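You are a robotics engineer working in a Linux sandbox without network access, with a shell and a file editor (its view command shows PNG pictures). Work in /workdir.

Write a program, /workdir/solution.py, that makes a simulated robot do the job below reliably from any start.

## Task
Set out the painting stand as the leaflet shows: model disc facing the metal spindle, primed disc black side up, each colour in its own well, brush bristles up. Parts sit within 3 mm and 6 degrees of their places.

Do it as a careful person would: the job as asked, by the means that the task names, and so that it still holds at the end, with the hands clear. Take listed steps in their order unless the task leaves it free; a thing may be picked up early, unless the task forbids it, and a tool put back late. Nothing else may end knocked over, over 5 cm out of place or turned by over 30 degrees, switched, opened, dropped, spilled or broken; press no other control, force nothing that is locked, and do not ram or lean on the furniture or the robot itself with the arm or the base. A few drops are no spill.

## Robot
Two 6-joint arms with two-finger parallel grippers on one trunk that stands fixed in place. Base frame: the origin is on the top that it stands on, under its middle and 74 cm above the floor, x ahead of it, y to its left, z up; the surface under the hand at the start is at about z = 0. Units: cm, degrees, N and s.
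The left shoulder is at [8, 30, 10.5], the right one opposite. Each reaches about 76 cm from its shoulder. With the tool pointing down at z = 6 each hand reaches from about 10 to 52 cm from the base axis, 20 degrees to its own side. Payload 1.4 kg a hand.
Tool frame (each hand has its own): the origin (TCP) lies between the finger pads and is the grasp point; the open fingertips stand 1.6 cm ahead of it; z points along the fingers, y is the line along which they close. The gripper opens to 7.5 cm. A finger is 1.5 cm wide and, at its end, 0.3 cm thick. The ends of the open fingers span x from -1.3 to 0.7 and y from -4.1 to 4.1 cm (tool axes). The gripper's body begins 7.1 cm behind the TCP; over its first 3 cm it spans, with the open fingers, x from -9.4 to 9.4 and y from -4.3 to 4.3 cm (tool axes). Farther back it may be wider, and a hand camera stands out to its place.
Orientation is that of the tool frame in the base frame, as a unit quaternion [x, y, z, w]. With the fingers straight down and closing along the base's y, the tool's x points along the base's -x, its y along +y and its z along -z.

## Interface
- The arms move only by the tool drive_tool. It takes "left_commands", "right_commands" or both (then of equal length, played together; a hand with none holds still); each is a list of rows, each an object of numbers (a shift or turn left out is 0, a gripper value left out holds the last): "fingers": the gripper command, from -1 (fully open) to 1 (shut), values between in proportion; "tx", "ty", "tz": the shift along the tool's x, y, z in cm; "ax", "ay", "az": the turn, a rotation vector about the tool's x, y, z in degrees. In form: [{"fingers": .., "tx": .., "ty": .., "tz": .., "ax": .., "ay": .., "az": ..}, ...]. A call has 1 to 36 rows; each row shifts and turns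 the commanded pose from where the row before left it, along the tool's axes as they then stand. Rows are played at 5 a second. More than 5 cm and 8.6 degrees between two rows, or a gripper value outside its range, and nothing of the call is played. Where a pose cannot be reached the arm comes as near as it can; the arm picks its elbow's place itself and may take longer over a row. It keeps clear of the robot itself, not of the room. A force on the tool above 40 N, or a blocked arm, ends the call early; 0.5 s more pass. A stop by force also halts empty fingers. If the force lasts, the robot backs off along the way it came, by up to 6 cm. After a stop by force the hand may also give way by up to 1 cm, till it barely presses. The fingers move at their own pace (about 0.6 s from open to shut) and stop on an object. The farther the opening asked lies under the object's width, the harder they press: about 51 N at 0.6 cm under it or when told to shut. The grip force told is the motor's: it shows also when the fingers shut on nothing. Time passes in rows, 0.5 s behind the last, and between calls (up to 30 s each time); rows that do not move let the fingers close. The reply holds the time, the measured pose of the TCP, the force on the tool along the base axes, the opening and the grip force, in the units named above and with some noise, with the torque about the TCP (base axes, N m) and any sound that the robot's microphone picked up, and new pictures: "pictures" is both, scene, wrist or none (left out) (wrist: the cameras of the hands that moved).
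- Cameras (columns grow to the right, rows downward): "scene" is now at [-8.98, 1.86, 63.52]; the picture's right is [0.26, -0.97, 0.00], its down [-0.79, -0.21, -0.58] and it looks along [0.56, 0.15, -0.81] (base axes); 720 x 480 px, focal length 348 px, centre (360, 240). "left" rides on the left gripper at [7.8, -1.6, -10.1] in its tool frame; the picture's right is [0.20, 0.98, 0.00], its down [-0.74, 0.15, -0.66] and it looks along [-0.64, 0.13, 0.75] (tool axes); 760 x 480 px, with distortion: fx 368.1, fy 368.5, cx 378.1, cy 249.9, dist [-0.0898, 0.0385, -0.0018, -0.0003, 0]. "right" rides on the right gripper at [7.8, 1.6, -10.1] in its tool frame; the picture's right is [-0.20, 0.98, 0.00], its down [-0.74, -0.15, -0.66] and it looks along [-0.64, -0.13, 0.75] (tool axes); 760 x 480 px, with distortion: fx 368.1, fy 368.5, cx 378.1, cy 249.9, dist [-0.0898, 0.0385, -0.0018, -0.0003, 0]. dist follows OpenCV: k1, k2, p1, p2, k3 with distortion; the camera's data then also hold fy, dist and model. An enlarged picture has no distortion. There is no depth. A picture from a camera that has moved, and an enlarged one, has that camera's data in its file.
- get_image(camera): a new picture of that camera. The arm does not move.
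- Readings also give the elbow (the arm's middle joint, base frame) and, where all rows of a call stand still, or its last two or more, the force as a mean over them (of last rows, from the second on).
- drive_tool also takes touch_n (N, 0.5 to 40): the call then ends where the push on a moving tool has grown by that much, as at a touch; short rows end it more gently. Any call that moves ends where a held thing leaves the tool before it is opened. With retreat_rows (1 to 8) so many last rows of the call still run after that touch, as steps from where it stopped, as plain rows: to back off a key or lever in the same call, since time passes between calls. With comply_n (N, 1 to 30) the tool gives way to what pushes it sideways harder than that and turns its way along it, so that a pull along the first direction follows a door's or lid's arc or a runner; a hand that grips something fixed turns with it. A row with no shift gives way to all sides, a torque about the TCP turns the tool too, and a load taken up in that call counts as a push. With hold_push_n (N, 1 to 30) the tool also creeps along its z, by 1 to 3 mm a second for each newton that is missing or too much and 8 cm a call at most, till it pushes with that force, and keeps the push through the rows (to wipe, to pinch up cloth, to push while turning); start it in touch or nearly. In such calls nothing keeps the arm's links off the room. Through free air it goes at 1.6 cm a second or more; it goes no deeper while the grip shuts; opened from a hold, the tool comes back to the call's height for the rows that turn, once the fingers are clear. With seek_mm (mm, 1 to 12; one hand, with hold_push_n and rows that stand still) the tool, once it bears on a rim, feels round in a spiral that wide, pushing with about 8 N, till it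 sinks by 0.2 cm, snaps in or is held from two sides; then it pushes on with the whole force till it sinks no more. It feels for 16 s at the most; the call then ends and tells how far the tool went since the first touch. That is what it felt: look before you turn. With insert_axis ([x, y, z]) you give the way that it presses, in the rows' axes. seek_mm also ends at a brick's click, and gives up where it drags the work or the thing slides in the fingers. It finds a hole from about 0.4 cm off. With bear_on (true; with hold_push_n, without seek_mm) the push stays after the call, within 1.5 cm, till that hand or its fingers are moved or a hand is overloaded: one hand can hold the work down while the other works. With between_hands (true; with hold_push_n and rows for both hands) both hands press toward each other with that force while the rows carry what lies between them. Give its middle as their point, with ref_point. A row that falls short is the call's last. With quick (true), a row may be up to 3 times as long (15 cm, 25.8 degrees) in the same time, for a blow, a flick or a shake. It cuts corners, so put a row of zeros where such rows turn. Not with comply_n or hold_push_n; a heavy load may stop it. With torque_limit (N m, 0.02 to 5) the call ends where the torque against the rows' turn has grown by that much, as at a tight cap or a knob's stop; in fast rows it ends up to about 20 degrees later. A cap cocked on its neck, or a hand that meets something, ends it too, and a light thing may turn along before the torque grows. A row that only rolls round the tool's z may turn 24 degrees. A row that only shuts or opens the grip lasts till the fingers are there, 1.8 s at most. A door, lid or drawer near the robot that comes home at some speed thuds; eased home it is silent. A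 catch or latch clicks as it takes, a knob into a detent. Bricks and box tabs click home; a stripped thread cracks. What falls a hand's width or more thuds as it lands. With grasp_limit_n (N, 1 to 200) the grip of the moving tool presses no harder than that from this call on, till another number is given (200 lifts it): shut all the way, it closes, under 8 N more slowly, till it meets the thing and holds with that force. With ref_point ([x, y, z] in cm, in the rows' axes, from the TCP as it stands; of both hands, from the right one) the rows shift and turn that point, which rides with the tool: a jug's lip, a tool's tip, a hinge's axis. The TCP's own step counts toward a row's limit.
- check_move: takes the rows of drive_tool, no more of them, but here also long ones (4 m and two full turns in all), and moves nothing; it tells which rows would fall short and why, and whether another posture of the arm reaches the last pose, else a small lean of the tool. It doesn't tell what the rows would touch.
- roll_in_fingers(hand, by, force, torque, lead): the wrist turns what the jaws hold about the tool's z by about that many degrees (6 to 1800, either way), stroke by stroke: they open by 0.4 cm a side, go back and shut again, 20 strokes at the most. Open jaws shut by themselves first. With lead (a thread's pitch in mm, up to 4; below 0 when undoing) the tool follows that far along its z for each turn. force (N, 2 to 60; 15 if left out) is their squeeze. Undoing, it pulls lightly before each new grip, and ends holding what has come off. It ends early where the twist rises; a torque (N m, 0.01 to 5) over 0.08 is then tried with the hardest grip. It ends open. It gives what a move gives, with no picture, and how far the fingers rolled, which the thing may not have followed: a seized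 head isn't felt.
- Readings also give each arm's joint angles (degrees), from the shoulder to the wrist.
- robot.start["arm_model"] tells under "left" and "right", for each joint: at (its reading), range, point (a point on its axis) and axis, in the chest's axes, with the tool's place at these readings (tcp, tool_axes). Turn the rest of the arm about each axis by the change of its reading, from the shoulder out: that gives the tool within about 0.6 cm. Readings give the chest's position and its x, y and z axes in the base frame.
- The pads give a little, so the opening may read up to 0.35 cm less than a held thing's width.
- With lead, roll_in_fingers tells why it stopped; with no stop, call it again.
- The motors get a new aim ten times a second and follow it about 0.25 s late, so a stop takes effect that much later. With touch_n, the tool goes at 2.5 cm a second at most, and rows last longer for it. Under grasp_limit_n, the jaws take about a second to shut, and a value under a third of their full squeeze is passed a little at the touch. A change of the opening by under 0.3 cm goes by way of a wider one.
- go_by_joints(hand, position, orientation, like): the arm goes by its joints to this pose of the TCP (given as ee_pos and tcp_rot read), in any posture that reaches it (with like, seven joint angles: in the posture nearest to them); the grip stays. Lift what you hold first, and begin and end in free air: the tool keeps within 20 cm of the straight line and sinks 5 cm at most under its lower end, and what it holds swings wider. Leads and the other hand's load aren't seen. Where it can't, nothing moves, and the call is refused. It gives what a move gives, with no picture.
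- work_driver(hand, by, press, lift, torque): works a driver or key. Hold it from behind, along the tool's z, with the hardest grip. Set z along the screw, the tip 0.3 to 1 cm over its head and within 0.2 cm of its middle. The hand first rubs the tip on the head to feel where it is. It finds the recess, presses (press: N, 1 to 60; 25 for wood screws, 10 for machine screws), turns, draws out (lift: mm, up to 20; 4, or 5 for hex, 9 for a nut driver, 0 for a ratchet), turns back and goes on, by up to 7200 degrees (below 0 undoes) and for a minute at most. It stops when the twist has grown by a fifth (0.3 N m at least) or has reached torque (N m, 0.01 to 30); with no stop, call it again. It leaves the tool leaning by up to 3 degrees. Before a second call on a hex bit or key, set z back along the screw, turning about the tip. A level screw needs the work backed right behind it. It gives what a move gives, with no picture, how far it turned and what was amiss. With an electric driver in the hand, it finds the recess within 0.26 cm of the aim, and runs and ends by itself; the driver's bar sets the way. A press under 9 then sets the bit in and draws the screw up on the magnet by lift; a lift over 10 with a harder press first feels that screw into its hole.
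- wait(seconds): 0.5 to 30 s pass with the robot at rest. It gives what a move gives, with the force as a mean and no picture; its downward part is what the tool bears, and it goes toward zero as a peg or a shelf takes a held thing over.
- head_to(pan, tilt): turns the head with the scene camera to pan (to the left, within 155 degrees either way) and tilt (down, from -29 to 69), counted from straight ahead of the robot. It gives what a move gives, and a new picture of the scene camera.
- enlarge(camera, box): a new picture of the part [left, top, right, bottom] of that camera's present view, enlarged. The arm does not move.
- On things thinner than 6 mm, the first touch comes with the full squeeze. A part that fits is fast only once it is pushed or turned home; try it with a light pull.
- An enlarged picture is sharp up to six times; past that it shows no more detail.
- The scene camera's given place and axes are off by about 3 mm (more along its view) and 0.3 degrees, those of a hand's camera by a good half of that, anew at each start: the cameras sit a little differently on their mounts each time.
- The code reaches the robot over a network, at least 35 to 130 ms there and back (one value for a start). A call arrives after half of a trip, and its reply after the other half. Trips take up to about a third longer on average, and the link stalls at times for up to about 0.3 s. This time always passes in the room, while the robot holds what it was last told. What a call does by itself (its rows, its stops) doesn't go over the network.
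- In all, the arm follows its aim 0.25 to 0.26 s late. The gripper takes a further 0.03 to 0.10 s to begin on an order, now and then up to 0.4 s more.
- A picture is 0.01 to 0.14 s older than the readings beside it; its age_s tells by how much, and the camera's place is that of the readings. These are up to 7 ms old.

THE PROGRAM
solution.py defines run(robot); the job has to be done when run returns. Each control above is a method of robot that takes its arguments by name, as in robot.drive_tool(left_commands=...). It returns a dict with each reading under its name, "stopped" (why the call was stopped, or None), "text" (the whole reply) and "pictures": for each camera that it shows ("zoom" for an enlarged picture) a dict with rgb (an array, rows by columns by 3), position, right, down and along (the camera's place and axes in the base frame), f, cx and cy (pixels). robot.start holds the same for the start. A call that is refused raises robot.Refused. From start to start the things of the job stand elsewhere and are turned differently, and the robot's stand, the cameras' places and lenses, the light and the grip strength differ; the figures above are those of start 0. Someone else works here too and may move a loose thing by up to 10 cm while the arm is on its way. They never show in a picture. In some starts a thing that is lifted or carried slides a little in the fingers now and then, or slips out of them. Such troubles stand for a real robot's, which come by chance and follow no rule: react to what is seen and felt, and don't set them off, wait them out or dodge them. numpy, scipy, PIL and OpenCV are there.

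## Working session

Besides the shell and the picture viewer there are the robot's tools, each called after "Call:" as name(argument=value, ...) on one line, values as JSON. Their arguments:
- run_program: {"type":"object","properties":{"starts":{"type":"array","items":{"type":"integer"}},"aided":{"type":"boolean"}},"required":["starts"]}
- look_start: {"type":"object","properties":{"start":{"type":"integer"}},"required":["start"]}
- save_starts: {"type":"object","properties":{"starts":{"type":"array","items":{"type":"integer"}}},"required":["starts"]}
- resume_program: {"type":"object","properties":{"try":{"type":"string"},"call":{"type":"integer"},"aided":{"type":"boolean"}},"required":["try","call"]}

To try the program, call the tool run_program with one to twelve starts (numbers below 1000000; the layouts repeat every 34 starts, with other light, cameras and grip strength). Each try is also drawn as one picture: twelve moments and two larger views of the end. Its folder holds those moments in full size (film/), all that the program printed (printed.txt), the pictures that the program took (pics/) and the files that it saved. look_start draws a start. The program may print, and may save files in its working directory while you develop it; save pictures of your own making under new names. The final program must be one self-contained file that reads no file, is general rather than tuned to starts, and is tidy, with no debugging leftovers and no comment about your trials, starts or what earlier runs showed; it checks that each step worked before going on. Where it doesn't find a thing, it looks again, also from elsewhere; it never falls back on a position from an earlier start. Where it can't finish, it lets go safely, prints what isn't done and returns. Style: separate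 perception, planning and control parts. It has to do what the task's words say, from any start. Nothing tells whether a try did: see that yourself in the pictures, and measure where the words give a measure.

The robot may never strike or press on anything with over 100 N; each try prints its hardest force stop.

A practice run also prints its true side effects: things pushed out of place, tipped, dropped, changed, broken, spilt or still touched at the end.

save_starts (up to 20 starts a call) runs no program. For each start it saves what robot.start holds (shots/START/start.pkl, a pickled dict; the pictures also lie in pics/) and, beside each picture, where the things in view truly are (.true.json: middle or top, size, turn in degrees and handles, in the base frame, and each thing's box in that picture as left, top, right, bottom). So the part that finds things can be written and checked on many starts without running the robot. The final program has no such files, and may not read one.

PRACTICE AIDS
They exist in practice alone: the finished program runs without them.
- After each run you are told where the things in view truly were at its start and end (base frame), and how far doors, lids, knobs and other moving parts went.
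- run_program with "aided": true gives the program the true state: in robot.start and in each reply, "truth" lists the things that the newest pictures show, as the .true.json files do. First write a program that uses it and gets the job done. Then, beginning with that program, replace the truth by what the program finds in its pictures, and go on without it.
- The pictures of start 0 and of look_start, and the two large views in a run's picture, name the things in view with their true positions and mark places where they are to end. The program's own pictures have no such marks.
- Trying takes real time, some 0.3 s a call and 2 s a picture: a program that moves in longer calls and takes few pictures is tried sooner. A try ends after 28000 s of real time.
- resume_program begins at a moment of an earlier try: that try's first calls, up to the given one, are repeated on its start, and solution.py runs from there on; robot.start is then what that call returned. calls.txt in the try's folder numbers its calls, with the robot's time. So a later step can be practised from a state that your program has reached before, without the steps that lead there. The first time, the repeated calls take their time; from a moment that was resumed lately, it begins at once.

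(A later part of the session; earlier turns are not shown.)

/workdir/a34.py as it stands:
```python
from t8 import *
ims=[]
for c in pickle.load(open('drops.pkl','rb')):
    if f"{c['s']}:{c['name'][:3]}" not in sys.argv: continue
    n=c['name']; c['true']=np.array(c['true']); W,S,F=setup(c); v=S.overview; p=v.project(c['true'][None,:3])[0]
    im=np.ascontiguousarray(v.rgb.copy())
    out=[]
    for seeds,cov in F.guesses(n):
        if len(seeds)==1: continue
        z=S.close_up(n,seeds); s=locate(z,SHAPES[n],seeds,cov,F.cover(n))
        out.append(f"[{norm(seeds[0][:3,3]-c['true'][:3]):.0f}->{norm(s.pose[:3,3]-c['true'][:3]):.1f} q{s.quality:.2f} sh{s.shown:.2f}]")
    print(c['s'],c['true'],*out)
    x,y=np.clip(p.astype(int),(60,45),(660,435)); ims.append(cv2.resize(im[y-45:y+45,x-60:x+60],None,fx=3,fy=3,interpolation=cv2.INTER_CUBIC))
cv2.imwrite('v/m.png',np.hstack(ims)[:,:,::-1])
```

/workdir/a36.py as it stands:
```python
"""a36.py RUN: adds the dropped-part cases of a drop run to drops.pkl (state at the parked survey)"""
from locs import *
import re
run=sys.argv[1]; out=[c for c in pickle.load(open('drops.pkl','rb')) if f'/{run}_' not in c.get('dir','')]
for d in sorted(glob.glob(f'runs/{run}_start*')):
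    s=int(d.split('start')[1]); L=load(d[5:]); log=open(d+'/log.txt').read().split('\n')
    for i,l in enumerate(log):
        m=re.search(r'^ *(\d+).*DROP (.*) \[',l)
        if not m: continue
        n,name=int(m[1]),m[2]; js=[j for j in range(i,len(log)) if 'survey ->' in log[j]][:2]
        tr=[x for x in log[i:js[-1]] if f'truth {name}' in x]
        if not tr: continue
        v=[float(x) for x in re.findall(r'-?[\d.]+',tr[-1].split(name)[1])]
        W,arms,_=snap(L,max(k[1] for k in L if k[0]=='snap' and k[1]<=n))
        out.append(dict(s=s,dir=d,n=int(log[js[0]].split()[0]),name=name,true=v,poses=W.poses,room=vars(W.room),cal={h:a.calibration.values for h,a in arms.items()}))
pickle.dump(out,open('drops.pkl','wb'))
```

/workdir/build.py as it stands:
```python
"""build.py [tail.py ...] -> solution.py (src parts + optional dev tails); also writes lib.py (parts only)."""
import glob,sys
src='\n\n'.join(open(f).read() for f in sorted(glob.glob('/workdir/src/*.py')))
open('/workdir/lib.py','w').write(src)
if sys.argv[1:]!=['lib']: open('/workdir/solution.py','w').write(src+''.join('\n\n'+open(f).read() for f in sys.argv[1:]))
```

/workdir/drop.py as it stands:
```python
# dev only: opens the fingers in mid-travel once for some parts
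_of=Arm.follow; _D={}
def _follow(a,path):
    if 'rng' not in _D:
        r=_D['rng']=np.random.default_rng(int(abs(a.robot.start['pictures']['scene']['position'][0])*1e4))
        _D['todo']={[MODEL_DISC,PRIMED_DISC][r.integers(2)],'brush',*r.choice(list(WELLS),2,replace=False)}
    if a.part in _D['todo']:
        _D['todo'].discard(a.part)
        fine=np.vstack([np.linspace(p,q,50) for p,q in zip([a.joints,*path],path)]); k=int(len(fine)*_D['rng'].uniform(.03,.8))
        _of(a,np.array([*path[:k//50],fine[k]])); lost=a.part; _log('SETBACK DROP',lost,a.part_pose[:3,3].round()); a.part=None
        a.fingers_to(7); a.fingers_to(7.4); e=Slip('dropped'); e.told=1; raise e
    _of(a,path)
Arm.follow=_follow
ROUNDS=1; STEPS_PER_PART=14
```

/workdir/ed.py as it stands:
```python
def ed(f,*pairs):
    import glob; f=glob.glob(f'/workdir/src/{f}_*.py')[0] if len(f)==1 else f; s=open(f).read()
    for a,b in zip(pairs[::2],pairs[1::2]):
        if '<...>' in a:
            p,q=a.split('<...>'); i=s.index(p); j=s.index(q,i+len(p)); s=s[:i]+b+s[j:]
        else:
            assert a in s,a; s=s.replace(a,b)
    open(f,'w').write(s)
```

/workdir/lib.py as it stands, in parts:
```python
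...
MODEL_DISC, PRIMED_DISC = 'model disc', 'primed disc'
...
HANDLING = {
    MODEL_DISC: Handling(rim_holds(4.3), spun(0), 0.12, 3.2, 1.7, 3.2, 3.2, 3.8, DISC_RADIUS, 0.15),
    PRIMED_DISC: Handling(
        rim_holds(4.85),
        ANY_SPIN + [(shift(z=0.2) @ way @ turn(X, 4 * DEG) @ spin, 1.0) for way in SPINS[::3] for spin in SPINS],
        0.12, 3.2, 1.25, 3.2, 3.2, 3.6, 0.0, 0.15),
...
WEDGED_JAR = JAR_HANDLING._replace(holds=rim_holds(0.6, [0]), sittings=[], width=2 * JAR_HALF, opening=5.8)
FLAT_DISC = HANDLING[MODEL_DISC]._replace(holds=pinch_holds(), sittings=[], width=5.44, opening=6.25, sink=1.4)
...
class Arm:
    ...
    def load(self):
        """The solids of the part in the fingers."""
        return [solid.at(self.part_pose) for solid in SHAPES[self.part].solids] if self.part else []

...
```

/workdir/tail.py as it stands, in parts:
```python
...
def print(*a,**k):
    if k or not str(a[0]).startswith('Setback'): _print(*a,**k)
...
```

Call:
run_program(starts=[138,144,146,153,155,157,159,161], aided=true)

```text
start 138: the program ran to its end; ended at 1027 s after 601 calls; force stops 0; side effects: none; picture: runs/021_start138/film.png
truly, at the start (base frame, cm): painting stand middle [31.7, 15.9, 4.9], turned -86.0 degrees; model flower disc middle [34.2, 43.7, 7.0], turned -92.0 degrees; primed black disc middle [27.2, 44.0, 7.0], turned -92.0 degrees; white paint jar middle [15.6, -23.0, 2.3], turned 138.0 degrees; blue paint jar middle [45.8, -32.2, 2.3], turned 82.0 degrees; green paint jar middle [14.4, -3.0, 2.3], turned -66.0 degrees; violet paint jar middle [16.5, -13.9, 2.3], turned 176.0 degrees; red paint jar middle [57.6, -13.1, 2.3], turned -48.0 degrees; yellow paint jar middle [22.9, -29.5, 2.3], turned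 80.0 degrees; blue flat brush middle [40.7, -10.0, 9.9], turned -89.0 degrees; painting stand leaflet middle [59.5, 26.4, 13.3], turned -95.0 degrees; twin disc holder middle [30.4, 43.9, 1.6], turned -92.0 degrees; paint jar board middle [33.0, -13.7, 1.8], turned -89.0 degrees; brush box middle [27.0, -62.3, 1.0], turned 1.0 degrees; red tub middle [24.6, -69.7, 1.8], turned -87.0 degrees
truly, at the end (base frame, cm): painting stand middle [31.7, 16.0, 4.9], turned -86.0 degrees; model flower disc middle [34.0, 38.6, 3.3], turned -94.0 degrees; primed black disc middle [28.4, 23.6, 8.6], turned -42.0 degrees; white paint jar middle [38.4, 10.6, 3.7], turned 146.0 degrees; blue paint jar middle [38.9, 4.1, 3.7], turned 151.0 degrees; green paint jar middle [32.1, 10.2, 3.7], turned -17.0 degrees; violet paint jar middle [32.5, 3.6, 3.7], turned -137.0 degrees; red paint jar middle [25.7, 9.7, 3.7], turned -34.0 degrees; yellow paint jar middle [26.1, 3.2, 3.7], turned 84.0 degrees; blue flat brush middle [36.3, 15.9, 9.4], turned -103.0 degrees; painting stand leaflet middle [59.5, 26.4, 13.3], turned -95.0 degrees; twin disc holder middle [29.5, 44.4, 1.6], turned -92.0 degrees; paint jar board middle [33.1, -14.3, 1.8], turned -90.0 degrees
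Not in place: model disc

start 144: the program ran to its end; ended at 1058 s after 648 calls; force stops 0; side effects: none; picture: runs/021_start144/film.png
truly, at the start (base frame, cm): painting stand middle [32.3, 14.0, 4.9], turned -90.0 degrees; model flower disc middle [33.9, 43.7, 7.0], turned -86.0 degrees; primed black disc middle [26.9, 43.3, 7.0], turned -86.0 degrees; white paint jar middle [15.0, -5.3, 2.3], turned 76.0 degrees; blue paint jar middle [15.9, -23.0, 2.3], turned 95.0 degrees; green paint jar middle [54.2, -20.6, 2.3], turned -18.0 degrees; violet paint jar middle [39.0, -22.8, 3.2], turned 54.0 degrees; red paint jar middle [14.9, -15.8, 2.3], turned -178.0 degrees; yellow paint jar middle [32.8, -12.9, 3.2], turned -172.0 degrees; blue flat brush middle [40.4, -12.9, 9.9], turned -90.0 degrees; paint jar board middle [32.6, -16.5, 1.8], turned -90.0 degrees; twin disc holder middle [30.2, 43.5, 1.6], turned -86.0 degrees; painting stand leaflet middle [60.9, 12.2, 13.3], turned -90.0 degrees; brush box middle [27.0, -62.3, 1.0], turned 1.0 degrees; red tub middle [24.6, -69.7, 1.8], turned -87.0 degrees
truly, at the end (base frame, cm): painting stand middle [32.3, 14.0, 4.9], turned -90.0 degrees; model flower disc middle [36.5, 41.8, 2.3], turned -91.0 degrees; primed black disc middle [29.5, 21.9, 8.6], turned -26.0 degrees; white paint jar middle [38.8, 8.2, 3.7], turned 153.0 degrees; blue paint jar middle [38.7, 1.5, 3.7], turned 59.0 degrees; green paint jar middle [32.3, 8.1, 3.7], turned -67.0 degrees; violet paint jar middle [32.3, 1.7, 3.7], turned -169.0 degrees; red paint jar middle [26.0, 8.2, 3.7], turned -133.0 degrees; yellow paint jar middle [25.9, 1.6, 3.7], turned 53.0 degrees; blue flat brush middle [29.0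, -2.9, 0.4], turned -93.0 degrees; painting stand leaflet middle [60.9, 12.2, 13.3], turned -90.0 degrees; twin disc holder middle [28.7, 47.9, 1.6], turned -67.0 degrees; paint jar board middle [32.6, -16.5, 1.8], turned -90.0 degrees
Not in place: model disc, brush

start 146: the program ran to its end; ended at 1072 s after 588 calls; force stops 0; side effects: none; picture: runs/021_start146/film.png
truly, at the start (base frame, cm): painting stand middle [32.6, 14.3, 4.9], turned -89.0 degrees; model flower disc middle [34.4, 38.8, 7.0], turned -88.0 degrees; primed black disc middle [27.4, 38.6, 7.0], turned -88.0 degrees; white paint jar middle [16.8, -26.3, 2.3], turned -6.0 degrees; blue paint jar middle [31.8, -11.8, 3.2], turned 80.0 degrees; green paint jar middle [18.6, 4.7, 2.3], turned 88.0 degrees; violet paint jar middle [37.2, -20.8, 3.2], turned -34.0 degrees; red paint jar middle [11.2, -9.6, 2.3], turned 75.0 degrees; yellow paint jar middle [59.0, -15.7, 2.3], turned -169.0 degrees; blue flat brush middle [40.4, -12.9, 9.9], turned -90.0 degrees; twin disc holder middle [30.6, 38.7, 1.6], turned -88.0 degrees; paint jar board middle [32.6, -16.5, 1.8], turned -90.0 degrees; painting stand leaflet middle [57.3, 21.4, 13.3], turned -82.0 degrees; brush box middle [27.0, -62.3, 1.0], turned 1.0 degrees; red tub middle [24.6, -69.7, 1.8], turned -87.0 degrees
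truly, at the end (base frame, cm): painting stand middle [32.6, 14.3, 4.9], turned -89.0 degrees; model flower disc middle [31.8, 51.4, 0.1], turned 161.0 degrees; primed black disc middle [29.7, 22.1, 8.6], turned -43.0 degrees; white paint jar middle [39.1, 8.5, 3.7], turned -28.0 degrees; blue paint jar middle [39.2, 1.9, 3.7], turned 53.0 degrees; green paint jar middle [32.7, 8.5, 3.7], turned -32.0 degrees; violet paint jar middle [32.7, 1.9, 3.7], turned 11.0 degrees; red paint jar middle [26.2, 8.5, 3.7], turned -157.0 degrees; yellow paint jar middle [45.7, 11.1, 2.3], turned 42.0 degrees; blue flat brush middle [37.0, 13.9, 9.4], turned -51.0 degrees; painting stand leaflet middle [57.4, 21.4, 13.3], turned -82.0 degrees; twin disc holder middle [30.7, 37.9, 1.6], turned -90.0 degrees; paint jar board middle [32.6, -16.5, 1.8], turned -90.0 degrees
Not in place: model disc, yellow

start 153: the program ran to its end; ended at 953 s after 597 calls; force stops 0; side effects: none; picture: runs/021_start153/film.png
truly, at the start (base frame, cm): painting stand middle [32.1, 15.7, 4.9], turned -90.0 degrees; model flower disc middle [34.7, 43.3, 7.0], turned -72.0 degrees; primed black disc middle [28.1, 41.2, 7.0], turned -72.0 degrees; white paint jar middle [32.4, -32.9, 2.3], turned -135.0 degrees; blue paint jar middle [24.0, -10.0, 3.2], turned 22.0 degrees; green paint jar middle [28.2, -16.7, 3.2], turned -84.0 degrees; violet paint jar middle [50.0, -9.8, 2.3], turned -166.0 degrees; red paint jar middle [18.0, 4.1, 2.3], turned -117.0 degrees; yellow paint jar middle [15.9, -12.6, 2.3], turned 124.0 degrees; blue flat brush middle [40.4, -12.9, 9.9], turned -90.0 degrees; twin disc holder middle [31.1, 42.2, 1.6], turned -72.0 degrees; paint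 jar board middle [32.6, -16.5, 1.8], turned -90.0 degrees; painting stand leaflet middle [57.6, 19.2, 13.3], turned -82.0 degrees; brush box middle [27.0, -62.3, 1.0], turned 1.0 degrees
truly, at the end (base frame, cm): painting stand middle [32.1, 15.8, 4.9], turned -90.0 degrees; model flower disc middle [39.6, 24.0, 6.9], turned -90.0 degrees; primed black disc middle [29.3, 23.6, 8.6], turned 164.0 degrees; white paint jar middle [38.6, 10.0, 3.7], turned -33.0 degrees; blue paint jar middle [38.6, 3.4, 3.7], turned 57.0 degrees; green paint jar middle [32.2, 10.0, 3.7], turned -58.0 degrees; violet paint jar middle [32.1, 3.4, 3.7], turned -141.0 degrees; red paint jar middle [25.8, 9.9, 3.7], turned -106.0 degrees; yellow paint jar middle [25.8, 3.4, 3.7], turned -175.0 degrees; blue flat brush middle [35.7, 4.9, 3.2], turned 174.0 degrees; painting stand leaflet middle [57.6, 19.2, 13.3], turned -82.0 degrees; twin disc holder middle [31.1, 42.1, 1.6], turned -72.0 degrees; paint jar board middle [32.6, -16.5, 1.8], turned -90.0 degrees
Not in place: brush

start 155: the program ran to its end; ended at 703 s after 427 calls; force stops 0; side effects: none; picture: runs/021_start155/film.png
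truly, at the start (base frame, cm): painting stand middle [24.2, -14.0, 4.9], turned -88.0 degrees; model flower disc middle [34.6, 13.6, 7.0], turned -85.0 degrees; primed black disc middle [27.7, 13.0, 7.0], turned -85.0 degrees; white paint jar middle [50.5, -42.8, 2.3], turned 9.0 degrees; blue paint jar middle [27.5, -61.8, 2.3], turned -84.0 degrees; green paint jar middle [32.4, -42.9, 3.2], turned 10.0 degrees; violet paint jar middle [37.7, -56.2, 3.2], turned 55.0 degrees; red paint jar middle [17.2, -36.0, 2.3], turned -152.0 degrees; yellow paint jar middle [18.5, -60.1, 2.3], turned -139.0 degrees; blue flat brush middle [40.4, -42.9, 9.9], turned -90.0 degrees; twin disc holder middle [30.9, 13.2, 1.6], turned -85.0 degrees; paint jar board middle [32.6, -46.5, 1.8], turned -90.0 degrees; brush box middle [27.0, -92.3, 1.0], turned 1.0 degrees; red tub middle [24.6, -99.7, 1.8], turned -87.0 degrees
truly, at the end (base frame, cm): painting stand middle [24.2, -14.0, 4.9], turned -88.0 degrees; model flower disc middle [41.0, 6.2, 2.2], turned 93.0 degrees; primed black disc middle [21.1, -6.2, 8.6], turned -45.0 degrees; white paint jar middle [30.7, -19.6, 3.7], turned 61.0 degrees; blue paint jar middle [31.0, -26.2, 3.7], turned -37.0 degrees; green paint jar middle [24.3, -19.8, 3.7], turned 151.0 degrees; violet paint jar middle [24.5, -26.4, 3.7], turned 81.0 degrees; red paint jar middle [18.0, -20.0, 3.7], turned -56.0 degrees; yellow paint jar middle [18.1, -26.6, 3.7], turned 112.0 degrees; blue flat brush middle [28.6, -14.1, 9.4], turned 66.0 degrees; painting stand leaflet middle [56.1, -12.7, 13.3], turned -91.0 degrees; twin disc holder middle [30.9, 13.2, 1.6], turned -85.0 degrees; paint jar board middle [32.6, -46.5, 1.8], turned -90.0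 degrees
Not in place: model disc

start 157: the program crashed; ended at 1699 s after 887 calls; force stops 0; side effects: none; picture: runs/021_start157/film.png
truly, at the start (base frame, cm): painting stand middle [32.3, -16.0, 4.9], turned -90.0 degrees; model flower disc middle [34.3, 10.2, 7.0], turned -85.0 degrees; primed black disc middle [27.4, 9.6, 7.0], turned -85.0 degrees; white paint jar middle [34.8, -37.0, 3.2], turned -55.0 degrees; blue paint jar middle [10.4, -60.4, 2.3], turned 103.0 degrees; green paint jar middle [15.7, -29.1, 2.3], turned -31.0 degrees; violet paint jar middle [31.3, -62.9, 2.3], turned -158.0 degrees; red paint jar middle [16.4, -13.4, 2.3], turned 169.0 degrees; yellow paint jar middle [40.7, -54.0, 3.2], turned -41.0 degrees; blue flat brush middle [40.4, -42.9, 9.9], turned -90.0 degrees; paint jar board middle [32.6, -46.5, 1.8], turned -90.0 degrees; twin disc holder middle [30.6, 9.9, 1.6], turned -85.0 degrees; painting stand leaflet middle [59.5, -6.2, 13.3], turned -86.0 degrees
truly, at the end (base frame, cm): painting stand middle [32.3, -16.0, 4.9], turned -90.0 degrees; model flower disc middle [37.5, -3.0, 2.9], turned -25.0 degrees; primed black disc middle [29.5, -8.2, 8.6], turned -17.0 degrees; white paint jar middle [38.8, -21.8, 3.7], turned 180.0 degrees; blue paint jar middle [38.7, -28.5, 3.7], turned -16.0 degrees; green paint jar middle [32.4, -21.8, 3.7], turned -111.0 degrees; violet paint jar middle [32.4, -28.4, 3.7], turned -103.0 degrees; red paint jar middle [25.9, -21.9, 3.7], turned 15.0 degrees; yellow paint jar middle [26.0, -28.4, 3.7], turned -25.0 degrees; blue flat brush middle [27.9, -12.0, 3.2], turned -95.0 degrees; paint jar board middle [32.6, -46.5, 1.8], turned -90.0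 degrees; painting stand leaflet middle [59.5, -6.2, 13.3], turned -86.0 degrees; twin disc holder middle [30.6, 9.9, 1.6], turned -85.0 degrees
Traceback (most recent call last):
  File "solution.py", line 2057, in run
    try: _orun(_Robot(robot))
         ~~~~~^^^^^^^^^^^^^^^
  File "solution.py", line 1979, in run
    job.set_out()
    ~~~~~~~~~~~^^
  File "solution.py", line 1962, in set_out
    self.bring(name)
    ~~~~~~~~~~^^^^^^
  File "solution.py", line 1936, in bring
    if self.step_toward_place(name):
       ~~~~~~~~~~~~~~~~~~~~~~^^^^^^
  File "solution.py", line 2021, in f
    try: r=o(*a,**k)
           ~^^^^^^^^
  File "solution.py", line 1924, in step_toward_place
    elif not self.look_around(['stand'] if carrier else ['stand', name]):
             ~~~~~~~~~~~~~~~~^^^^^^^^^^^^^^^^^^^^^^^^^^^^^^^^^^^^^^^^^^^
  File "solution.py", line 1667, in look_around
    missing = self.surveyor.survey()
  File "solution.py", line 2021, in f
    try: r=o(*a,**k)
           ~^^^^^^^^
  File "solution.py", line 1049, in survey
    self.find(name, finder)
    ~~~~~~~~~^^^^^^^^^^^^^^
  File "solution.py", line 2021, in f
    try: r=o(*a,**k)
           ~^^^^^^^^
  File "solution.py", line 1078, in find
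    sighting = finder.find(name)
  File "solution.py", line 824, in find
    view = self.close_up(name, seeds if name in PARTS else seeds[:1])
  File "solution.py", line 1032, in close_up
    reply = self.robot.enlarge(camera='scene', box=np.r_[middle - half, middle + half].tolist())
  File "solution.py", line 1999, in f
    if _t.time()-_S['t0']>2400: raise SystemError('dev time cap')
                                ^^^^^^^^^^^^^^^^^^^^^^^^^^^^^^^^^
SystemError: dev time cap

start 159: the program ran to its end; ended at 1197 s after 691 calls; force stops 0; side effects: none; picture: runs/021_start159/film.png
truly, at the start (base frame, cm): painting stand middle [32.3, -16.0, 4.9], turned -90.0 degrees; model flower disc middle [34.5, 9.9, 7.0], turned -95.0 degrees; primed black disc middle [27.5, 10.5, 7.0], turned -95.0 degrees; white paint jar middle [12.0, -59.8, 2.3], turned 52.0 degrees; blue paint jar middle [17.8, -51.0, 2.3], turned 162.0 degrees; green paint jar middle [44.9, -65.0, 2.3], turned -1.0 degrees; violet paint jar middle [31.6, -50.3, 3.2], turned -117.0 degrees; red paint jar middle [37.0, -36.8, 3.2], turned -146.0 degrees; yellow paint jar middle [40.2, -54.3, 3.2], turned -67.0 degrees; blue flat brush middle [40.4, -42.9, 9.9], turned -90.0 degrees; twin disc holder middle [30.8, 10.2, 1.6], turned -95.0 degrees; paint jar board middle [32.6, -46.5, 1.8], turned -90.0 degrees; brush box middle [27.0, -92.3, 1.0], turned 1.0 degrees; red tub middle [24.6, -99.7, 1.8], turned -87.0 degrees; painting stand leaflet middle [58.0, -9.7, 13.3], turned -103.0 degrees
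truly, at the end (base frame, cm): painting stand middle [32.3, -16.0, 4.9], turned -90.0 degrees; model flower disc middle [39.7, -7.7, 6.9], turned -90.0 degrees; primed black disc middle [29.5, -8.3, 8.6], turned 114.0 degrees; white paint jar middle [38.7, -21.9, 3.7], turned 28.0 degrees; blue paint jar middle [38.6, -28.4, 3.7], turned -174.0 degrees; green paint jar middle [32.3, -21.8, 3.7], turned 49.0 degrees; violet paint jar middle [32.2, -28.4, 3.7], turned -107.0 degrees; red paint jar middle [25.8, -21.9, 3.7], turned 142.0 degrees; yellow paint jar middle [26.0, -28.4, 3.7], turned -99.0 degrees; blue flat brush middle [38.2, -25.4, 4.7], turned -111.0 degrees; painting stand leaflet middle [58.0, -9.7, 13.3], turned -103.0 degrees; paint jar board middle [33.1, -46.4, 1.8], turned -91.0 degrees
Not in place: brush

start 161: the program ran to its end; ended at 1036 s after 578 calls; force stops 0; side effects: none; picture: runs/021_start161/film.png
truly, at the start (base frame, cm): painting stand middle [27.1, -17.3, 4.9], turned 91.0 degrees; model flower disc middle [33.9, 12.8, 7.0], turned -101.0 degrees; primed black disc middle [27.1, 14.1, 7.0], turned -101.0 degrees; white paint jar middle [24.3, -39.1, 3.2], turned 112.0 degrees; blue paint jar middle [39.4, -53.2, 3.2], turned 70.0 degrees; green paint jar middle [9.7, -54.4, 2.3], turned 136.0 degrees; violet paint jar middle [39.4, -38.6, 3.2], turned 110.0 degrees; red paint jar middle [49.2, -51.2, 2.3], turned -34.0 degrees; yellow paint jar middle [35.9, -64.8, 2.3], turned -51.0 degrees; blue flat brush middle [40.4, -42.9, 9.9], turned -90.0 degrees; twin disc holder middle [30.3, 13.5, 1.6], turned -101.0 degrees; paint jar board middle [32.6, -46.5, 1.8], turned -90.0 degrees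; brush box middle [27.0, -92.3, 1.0], turned 1.0 degrees; painting stand leaflet middle [57.0, -3.8, 13.3], turned -73.0 degrees; red tub middle [24.6, -99.7, 1.8], turned -87.0 degrees
truly, at the end (base frame, cm): painting stand middle [32.1, -17.5, 4.9], turned 92.0 degrees; model flower disc middle [39.3, 8.3, 2.3], turned -73.0 degrees; primed black disc middle [26.8, -27.9, 2.9], turned 44.0 degrees; white paint jar middle [25.5, -11.9, 3.7], turned -157.0 degrees; blue paint jar middle [25.3, -5.2, 3.7], turned 166.0 degrees; violet paint jar middle [31.7, -5.0, 3.7], turned -3.0 degrees; red paint jar middle [38.4, -11.4, 3.7], turned 69.0 degrees; yellow paint jar middle [38.1, -4.8, 3.7], turned 30.0 degrees; blue flat brush middle [27.6, -17.3, 9.4], turned -80.0 degrees; twin disc holder middle [31.2, 16.2, 1.6], turned -83.0 degrees; paint jar board middle [32.6, -46.5, 1.8], turned -90.0 degrees
Not in place: model disc, primed disc, green
```

```bash
cd /workdir; python3 ev.py 021 | grep -v "FINAL\|END"
```

```text
138 mod [60 DROP model disc [37. 41. 10.]] mod FLAT0 <82 twin disc holder [29.4, 44.0, 1.6] -93.0 0> [83 fingers missed model disc] FLAT0 [99 fingers missed model disc] [141 model disc is not where it was] <238 twin disc holder [29.4, 44.2, 1.6] -93.0 0> <240 twin disc holder [29.5, 44.4, 1.6] -92.0 0> [247 model disc is not where it was] pri HAND whi [303 DROP white [34. 9. 13.]] whi HAND blu [365 DROP blue [49. -28. 14.]] blu gre vio red yel bru [528 DROP brush [39. -1. 16.]] bru <553 paint jar board [33.1, -14.3, 1.8] -90.0 0> +2 
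144 mod [66 DROP model disc [40. 39. 11.]] mod FLAT0 <96 twin disc holder [29.7, 44.8, 1.6] -82.0 0> [97 fingers missed model disc] FLAT0 <159 twin disc holder [29.5, 45.6, 1.6] -78.0 0> [162 fingers missed model disc] <179 twin disc holder [29.3, 46.1, 1.6] -75.0 0> <196 twin disc holder [29.1, 46.3, 1.6] -74.0 0> <213 twin disc holder [29.2, 46.8, 1.6] -71.0 0> <242 twin disc holder [29.1, 47.0, 1.6] -71.0 0> <274 twin disc holder [28.9, 47.1, 1.6] -71.0 0> <305 twin disc holder [28.9, 47.6, 1.6] -68.0 0> <321 twin disc holder [28.7, 47.9, 1.6] -67.0 0> pri HAND +5 whi [392 DROP white [19. -5. 8.]] whi blu gre [475 DROP green [49. -12. 11.]] gre WEDG-57 HAND vio red yel bru [626 DROP brush [39. -1. 17.]] bru [645 no hand can bring brush to its place] 
146 mod [67 DROP model disc [41. 34. 11.]] mod FLAT0 <103 twin disc holder [30.6, 38.1, 1.6] -89.0 0> [104 fingers missed model disc] FLAT0 [124 fingers missed model disc] <148 twin disc holder [30.7, 37.9, 1.6] -90.0 0> pri HAND whi blu gre vio red [419 DROP red [19. -4. 9.]] red yel [462 DROP yellow [39. 2. 15.]] LOOK LOOK [522 stand or yellow is nowhere to be seen] bru [535 DROP brush [35. 12. 18.]] bru 
153 mod pri HAND [84 DROP primed disc [33. 14. 14.]] pri FLAT0 [109 fingers missed primed disc] pri FLAT0 HAND [140 stopped in row 2 (left hand): held thing left tool] HAND LAY_ [159 primed disc slipped out] pri FLAT0 [185 fingers missed primed disc] pri FLAT0 HAND [211 stopped in row 2 (left hand): held thing left tool] HAND LAY_ [224 primed disc slipped out] pri FLAT0 HAND +1 whi [286 DROP white [47. -14. 22.]] whi HAND +1 blu +4 gre vio red yel [473 DROP yellow [25. -1. 9.]] yel bru [522 DROP brush [35. 14. 18.]] bru FLAT0 [554 fingers missed brush] bru FLAT0 [570 fingers missed brush] bru [573 no hand can bring brush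 to its place] STR-mod 
155 mod [60 DROP model disc [34. -0. 11.]] mod [76 no hand can bring model disc to its place] pri whi blu gre vio red [211 DROP red [18. -36. 8.]] red yel [260 fingers missed yellow] yel [286 DROP yellow [24. -36. 11.]] yel HAND yel bru [366 DROP brush [30. -15. 16.]] bru FLAT0 HAND 
157 mod [76 DROP model disc [40. -1. 11.]] mod [94 no hand can bring model disc to its place] pri whi blu [153 DROP blue [33. -35. 16.]] blu HAND gre vio red [277 red is not where it was] red [291 DROP red [22. -14. 12.]] WEDG-57 HAND yel bru [382 DROP brush [34. -17. 15.]] bru FLAT0 [402 brush is not where it was] LOOK LOOK FLAT0 [458 brush is not where it was] [638 fingers missed brush] [823 fingers missed brush] 
    e) File "solution.py", line 824, in find view = self.close_up(name, seeds if name in PARTS else seeds[:1]) File "solution.py", line 1032, in close_up reply = self.robot.enlarge(camera='scene', box=np.r_[middle - half, middle + half].tolist()) File "solution.py", line 1999, in f if _t.time()-_S['t0']>2400: raise SystemError('dev time cap') ^^^^^^^^^^^^^^^^^^^^^^^^^^^^^^^^^ SystemError: dev time cap REPEATS {'bru': 10, 'FLAT0': 9, ' brush is not where it was]': 7, 'LOOK': 16}
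159 mod pri [89 DROP primed disc [46. 7. 20.]] pri FLAT0 [111 primed disc slipped out] FLAT0 HAND whi [189 fingers missed white] whi [204 DROP white [31. -33. 16.]] WEDG-57 HAND blu gre vio red yel [411 DROP yellow [27. -44. 20.]] LOOK LOOK yel [459 yellow is not where it was] [498 yellow is not where it was] [513 fingers missed yellow] bru <570 paint jar board [33.2, -46.5, 1.8] -91.0 0> [572 DROP brush [38. -26. 14.]] bru [605 brush lies otherwise than it seemed] [620 fingers missed brush] [626 brush is not where it was] [632 brush is not where it was] [688 no hand can bring brush to its place] 
161 <22 stand [32.1, -17.5, 4.9] 92.0 0> mod HAND [68 DROP model disc [43. 4. 14.]] mod FLAT0 [92 fingers missed model disc] FLAT0 <103 twin disc holder [30.1, 13.6, 1.6] -101.0 0> <105 twin disc holder [30.3, 13.9, 1.6] -99.0 0> <105 painting stand leaflet [57.2, -3.8, 13.3] -73.0 0> [106 fingers missed model disc] <123 twin disc holder [30.3, 14.1, 1.6] -98.0 0> <123 painting stand leaflet [57.4, -3.7, 13.3] -74.0 0> <141 twin disc holder [30.8, 14.7, 1.6] -94.0 0> <158 painting stand leaflet [57.6, -3.7, 13.3] -74.0 0> <160 twin disc holder [31.0, 14.9, 1.6] -92.0 0> <187 twin disc holder [31.2, 15.4, 1.6] -88.0 0> <187 painting stand leaflet [57.9, -3.6, 13.3] -75.0 0> <220 twin disc holder [31.2, 16.1, 1.6] -84.0 0> <254 painting stand leaflet [58.1, -3.6, 13.3] -75.0 0> pri +1 whi blu gre [368 DROP green [33. -26. 18.]] LOOK LOOK gre [403 no hand can bring green to its place] vio red [441 DROP red [54. -45. 16.]] red yel bru [525 DROP brush [32. -29. 19.]] bru HAND 
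```

```bash
cd /workdir
for f in $(grep -l "slipped\|left the tool" runs/0{08,09,10,11,12,13,14,16,19}_start*/{log,printed}.txt 2>/dev/null); do echo $f; grep -B6 -m1 "left the tool\|slipped" $f | cut -c1-200; done; grep -h "measure_hold -> slid" runs/0{12,13,14,19}_start*/log.txt | python3 -c "
import sys,re
n=0
for l in sys.stdin:
    v=[float(x) for x in re.findall(r'-?\d+\.\d*',l.split('slid')[1])[:6]]; n+=1
    if max(map(abs,v[:3]))>.6 or max(map(abs,v[3:5]))>5: print(l.strip()[:90])
print(n)"
```

```text
runs/012_start58/log.txt
111  208   glide -> [48.32 -13.32 7.44] err [-0.15 0.02 0.07] 0.2 5.7
112  210   glide -> [48.92 -11.14 3.55] err [-0.11 0.04 -0.02] 0.3 5.7
113  211  grip -> width 3.87
114  213  glide -> [48.8 -11.14 8.86] err [-0.08 -0. -0.23] 0.0 3.87 TRUE-est [0.15 0.07 -0.07] tilt 0/0
114  213 carry_on
114  213  put_down 2.1 right [18.67 21.65 3.67]
115  217    REPLY drive_tool ['heard: thud', 'stopped in row 16 (right hand): the held thing left the tool; the commanded pose is now the measured one']
runs/012_start58/printed.txt
Setback: the white slipped out of the fingers
runs/013_start92/log.txt
268  491     follow -> right 1 [-4 -3 115 67 1 -5] lag [0.1 0.04 -0.11] 5.67
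269  491    loc211 jar hand q 0.79 sh 1.00 obj 0.05 0.1 cam 0.01 0.1
270  493    glide -> [26.77 -32.39 8.13] err [-0.02 -0.04 0.01] 0.1 5.67
271  495    glide -> [26.78 -32.4 3.63] err [-0.15 -0.03 0.04] 0.4 5.67
272  496    glide -> [26.78 -32.4 3.63] err [0. -0.02 -0.05] 0.1 5.67
273  498   grip -> width 3.88
274  500    REPLY drive_tool ['stopped in row 6 (right hand): the held thing left the tool; the commanded pose is now the measured one']
280  483   measure_hold -> slid [0.91 -0.03 -0.05 -0.56 -5.84 0.32] drift [-0.05 -0.03 -0.
185  315    measure_hold -> slid [-0.03 0.01 1.09 -0.53 3.02 -0.] drift [-0.08 -0.02 0.01]
260  441    measure_hold -> slid [0.13 0.01 1.29 0.23 0.3 -0.] drift [0. 0.19 -0.04] TRUE-
205  374    measure_hold -> slid [0.49 0.01 0.86 0.16 -0.28 -0.06] drift [-0.08 -0.09 -0.0
433
```

```bash
cd /workdir && export OMP_NUM_THREADS=1 && cat > e1.py <<'E'
from ed import ed
ed('f', 'MODEL_DISC: [(FLAT_DISC, np.inf)], PRIMED', 'MODEL_DISC: [], PRIMED', 'FLAT_DISC = HANDLING[MODEL_DISC]', 'FLAT_DISC = HANDLING[PRIMED_DISC]', 'sink=1.4','sink=0.9',
'and a disc or the brush lying flat','and the flat or the thin one lying down')
E
python3 e1.py; python3 build.py lib; python3 a36.py 021; python3 - <<'E'
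import pickle
D=pickle.load(open('drops.pkl','rb'))
for c in D:
    if '021' in c.get('dir','') and c['s']<150: c['s']+=1000
pickle.dump(D,open('drops.pkl','wb'))
E
python3 a34.py 1146:yel 161:gre 159:yel 129:yel; grep -h "truth yel\|find -> yel" runs/021_start159/log.txt | awk '$1>410' | cut -c1-90 | head -12;  grep -h "truth gre\|find -> gre" runs/021_start161/log.txt | awk '$1>367' | cut -c1-90 | head -8
```

```text
129 [ 44.6   1.4   2.8  32.  161. ] [3->3.0 q0.62 sh0.94] [3->2.3 q0.66 sh1.00]
1146 [  40.     3.     8.3 -157.     0. ] [8->8.1 q0.54 sh0.88] [11->11.0 q0.33 sh0.93]
159 [  27.3  -50.8    2.9 -172.    90. ] [2->1.6 q0.60 sh1.00] [2->1.5 q0.58 sh0.92]
161 [  11.6  -33.     2.3 -149.     0. ]
412  665     truth yellow [27.3, -50.8, 2.9] -172.0 90
420  666  find -> yellow None
428  673   find -> yellow None
432  681   find -> yellow None
436  690   find -> yellow None
445  699   find -> yellow None
449  710   find -> yellow None
452  720   find -> yellow None
455  730   find -> yellow [27.53 -42.54 3.64] [0.07 0.98 0.16]
464  748   find -> yellow None
469  753   find -> yellow None
474  763   find -> yellow None
369  683     truth green [11.6, -33.0, 2.3] -149.0 0
378  685  find -> green None
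380  694   find -> green None
382  697   find -> green None
386  704   find -> green None
392  713   find -> green None
396  719   find -> green None
399  728   find -> green None
```

View /workdir/v/m.png

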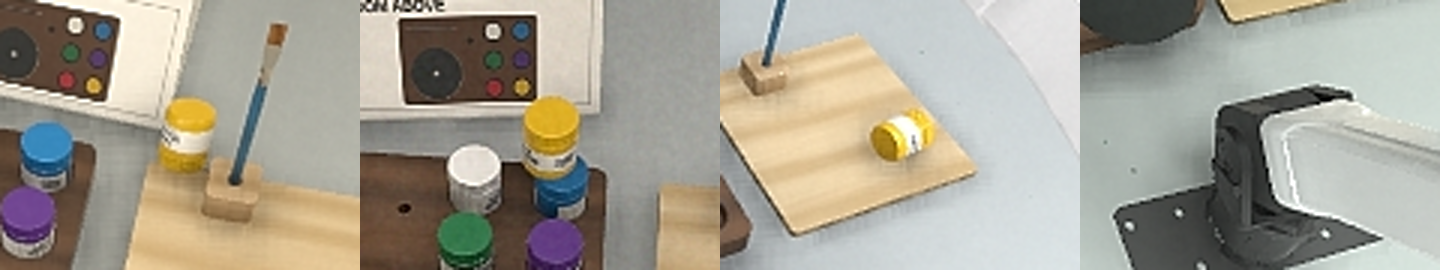

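```bash
cd /workdir && export OMP_NUM_THREADS=1 && awk '$1>=420 && $1<=428' runs/021_start159/log.txt | grep loc | cut -c1-90; awk '$1>=455 && $1<=520' runs/021_start159/log.txt | grep -E "jar hand q 0.[6-9]|find -> yellow \[|truth yel" | cut -c1-90; python3 locs.py 021_start159 $(awk '$1>=421 && $1<=428' runs/021_start159/log.txt | grep -o "loc[0-9]* jar" | tr -dc '0-9\n' | head -3)
```

```text
420  666   loc309 jar head q 0.57 sh 0.93 obj 2.11 176.6 cam 0.00 0.0
420  666   loc310 jar head q 0.64 sh 0.93 obj 0.04 0.2 cam 0.00 0.0
420  666   loc311 jar head q 0.90 sh 1.00 obj 0.30 7.3 cam 0.00 0.0
420  666   loc312 jar head q 0.91 sh 1.00 obj 0.03 0.1 cam 0.00 0.0
422  673    loc313 board head q 0.92 sh 0.99 obj 0.83 90.2 cam 0.00 0.0
422  673    loc314 board head q 0.45 sh 0.31 obj 6.40 89.6 cam 0.00 0.0
422  673    loc315 board head q 0.33 sh 0.57 obj 2.90 178.7 cam 0.00 0.0
423  673    loc316 board head q 0.99 sh 0.99 obj 0.13 0.2 cam 0.01 0.0
424  673    loc317 white head q 0.90 sh 0.75 obj 0.09 0.8 cam 0.01 0.0
425  673    loc318 jar head q 0.92 sh 0.70 obj 0.08 0.6 cam 0.01 0.0
426  673    loc319 jar head q 0.90 sh 0.71 obj 0.09 0.6 cam 0.01 0.0
427  673    loc320 jar head q 0.57 sh 0.97 obj 0.74 146.2 cam 0.00 0.0
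427  673    loc321 jar head q 0.59 sh 1.00 obj 0.07 0.4 cam 0.00 0.0
427  673    loc322 jar head q 0.44 sh 1.00 obj 0.09 3.7 cam 0.00 0.0
427  673    loc323 jar head q 0.35 sh 1.00 obj 0.65 0.0 cam 0.00 0.0
428  673    loc324 jar head q 0.58 sh 0.93 obj 2.11 176.6 cam 0.00 0.0
428  673    loc325 jar head q 0.63 sh 0.94 obj 0.04 0.1 cam 0.00 0.0
428  673    loc326 jar head q 0.90 sh 1.00 obj 0.30 7.2 cam 0.00 0.0
428  673    loc327 jar head q 0.91 sh 1.00 obj 0.03 0.1 cam 0.00 0.0
455  730    loc345 jar hand q 0.63 sh 0.55 obj 0.49 109.5 cam 0.01 0.0
455  730    loc346 jar hand q 0.70 sh 0.55 obj 0.12 5.5 cam 0.00 0.1
455  730    loc347 jar hand q 0.66 sh 0.67 obj 0.46 3.9 cam 0.04 0.3
455  730    loc349 jar hand q 0.72 sh 0.54 obj 0.79 174.6 cam 0.01 0.1
455  730    loc350 jar hand q 0.86 sh 0.83 obj 0.18 0.9 cam 0.01 0.1
455  730    loc351 jar hand q 0.65 sh 0.61 obj 0.12 2.4 cam 0.01 0.1
455  730   find -> yellow [27.53 -42.54 3.64] [0.07 0.98 0.16]
494  804    loc386 jar hand q 0.76 sh 0.61 obj 0.35 175.0 cam 0.01 0.0
494  804    loc387 jar hand q 0.75 sh 0.61 obj 0.13 0.7 cam 0.02 0.0
494  804    loc388 jar hand q 0.63 sh 0.69 obj 0.11 3.4 cam 0.01 0.1
494  804    loc389 jar hand q 0.61 sh 0.87 obj 0.09 5.0 cam 0.01 0.0
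494  804   find -> yellow [27.28 -45.89 3.13] [0.07 0.99 0.11]
502  823   find -> yellow [27.03 -48.93 3.6] [-0.4 0.56 0.72]
505  830    loc396 jar hand q 0.84 sh 1.00 obj 0.12 2.7 cam 0.01 0.0
510  836    truth yellow [32.7, -53.7, 2.9] 164.0 90
518  845   find -> yellow [33.14 -53.67 2.87] [-0.27 -0.96 -0.]
```

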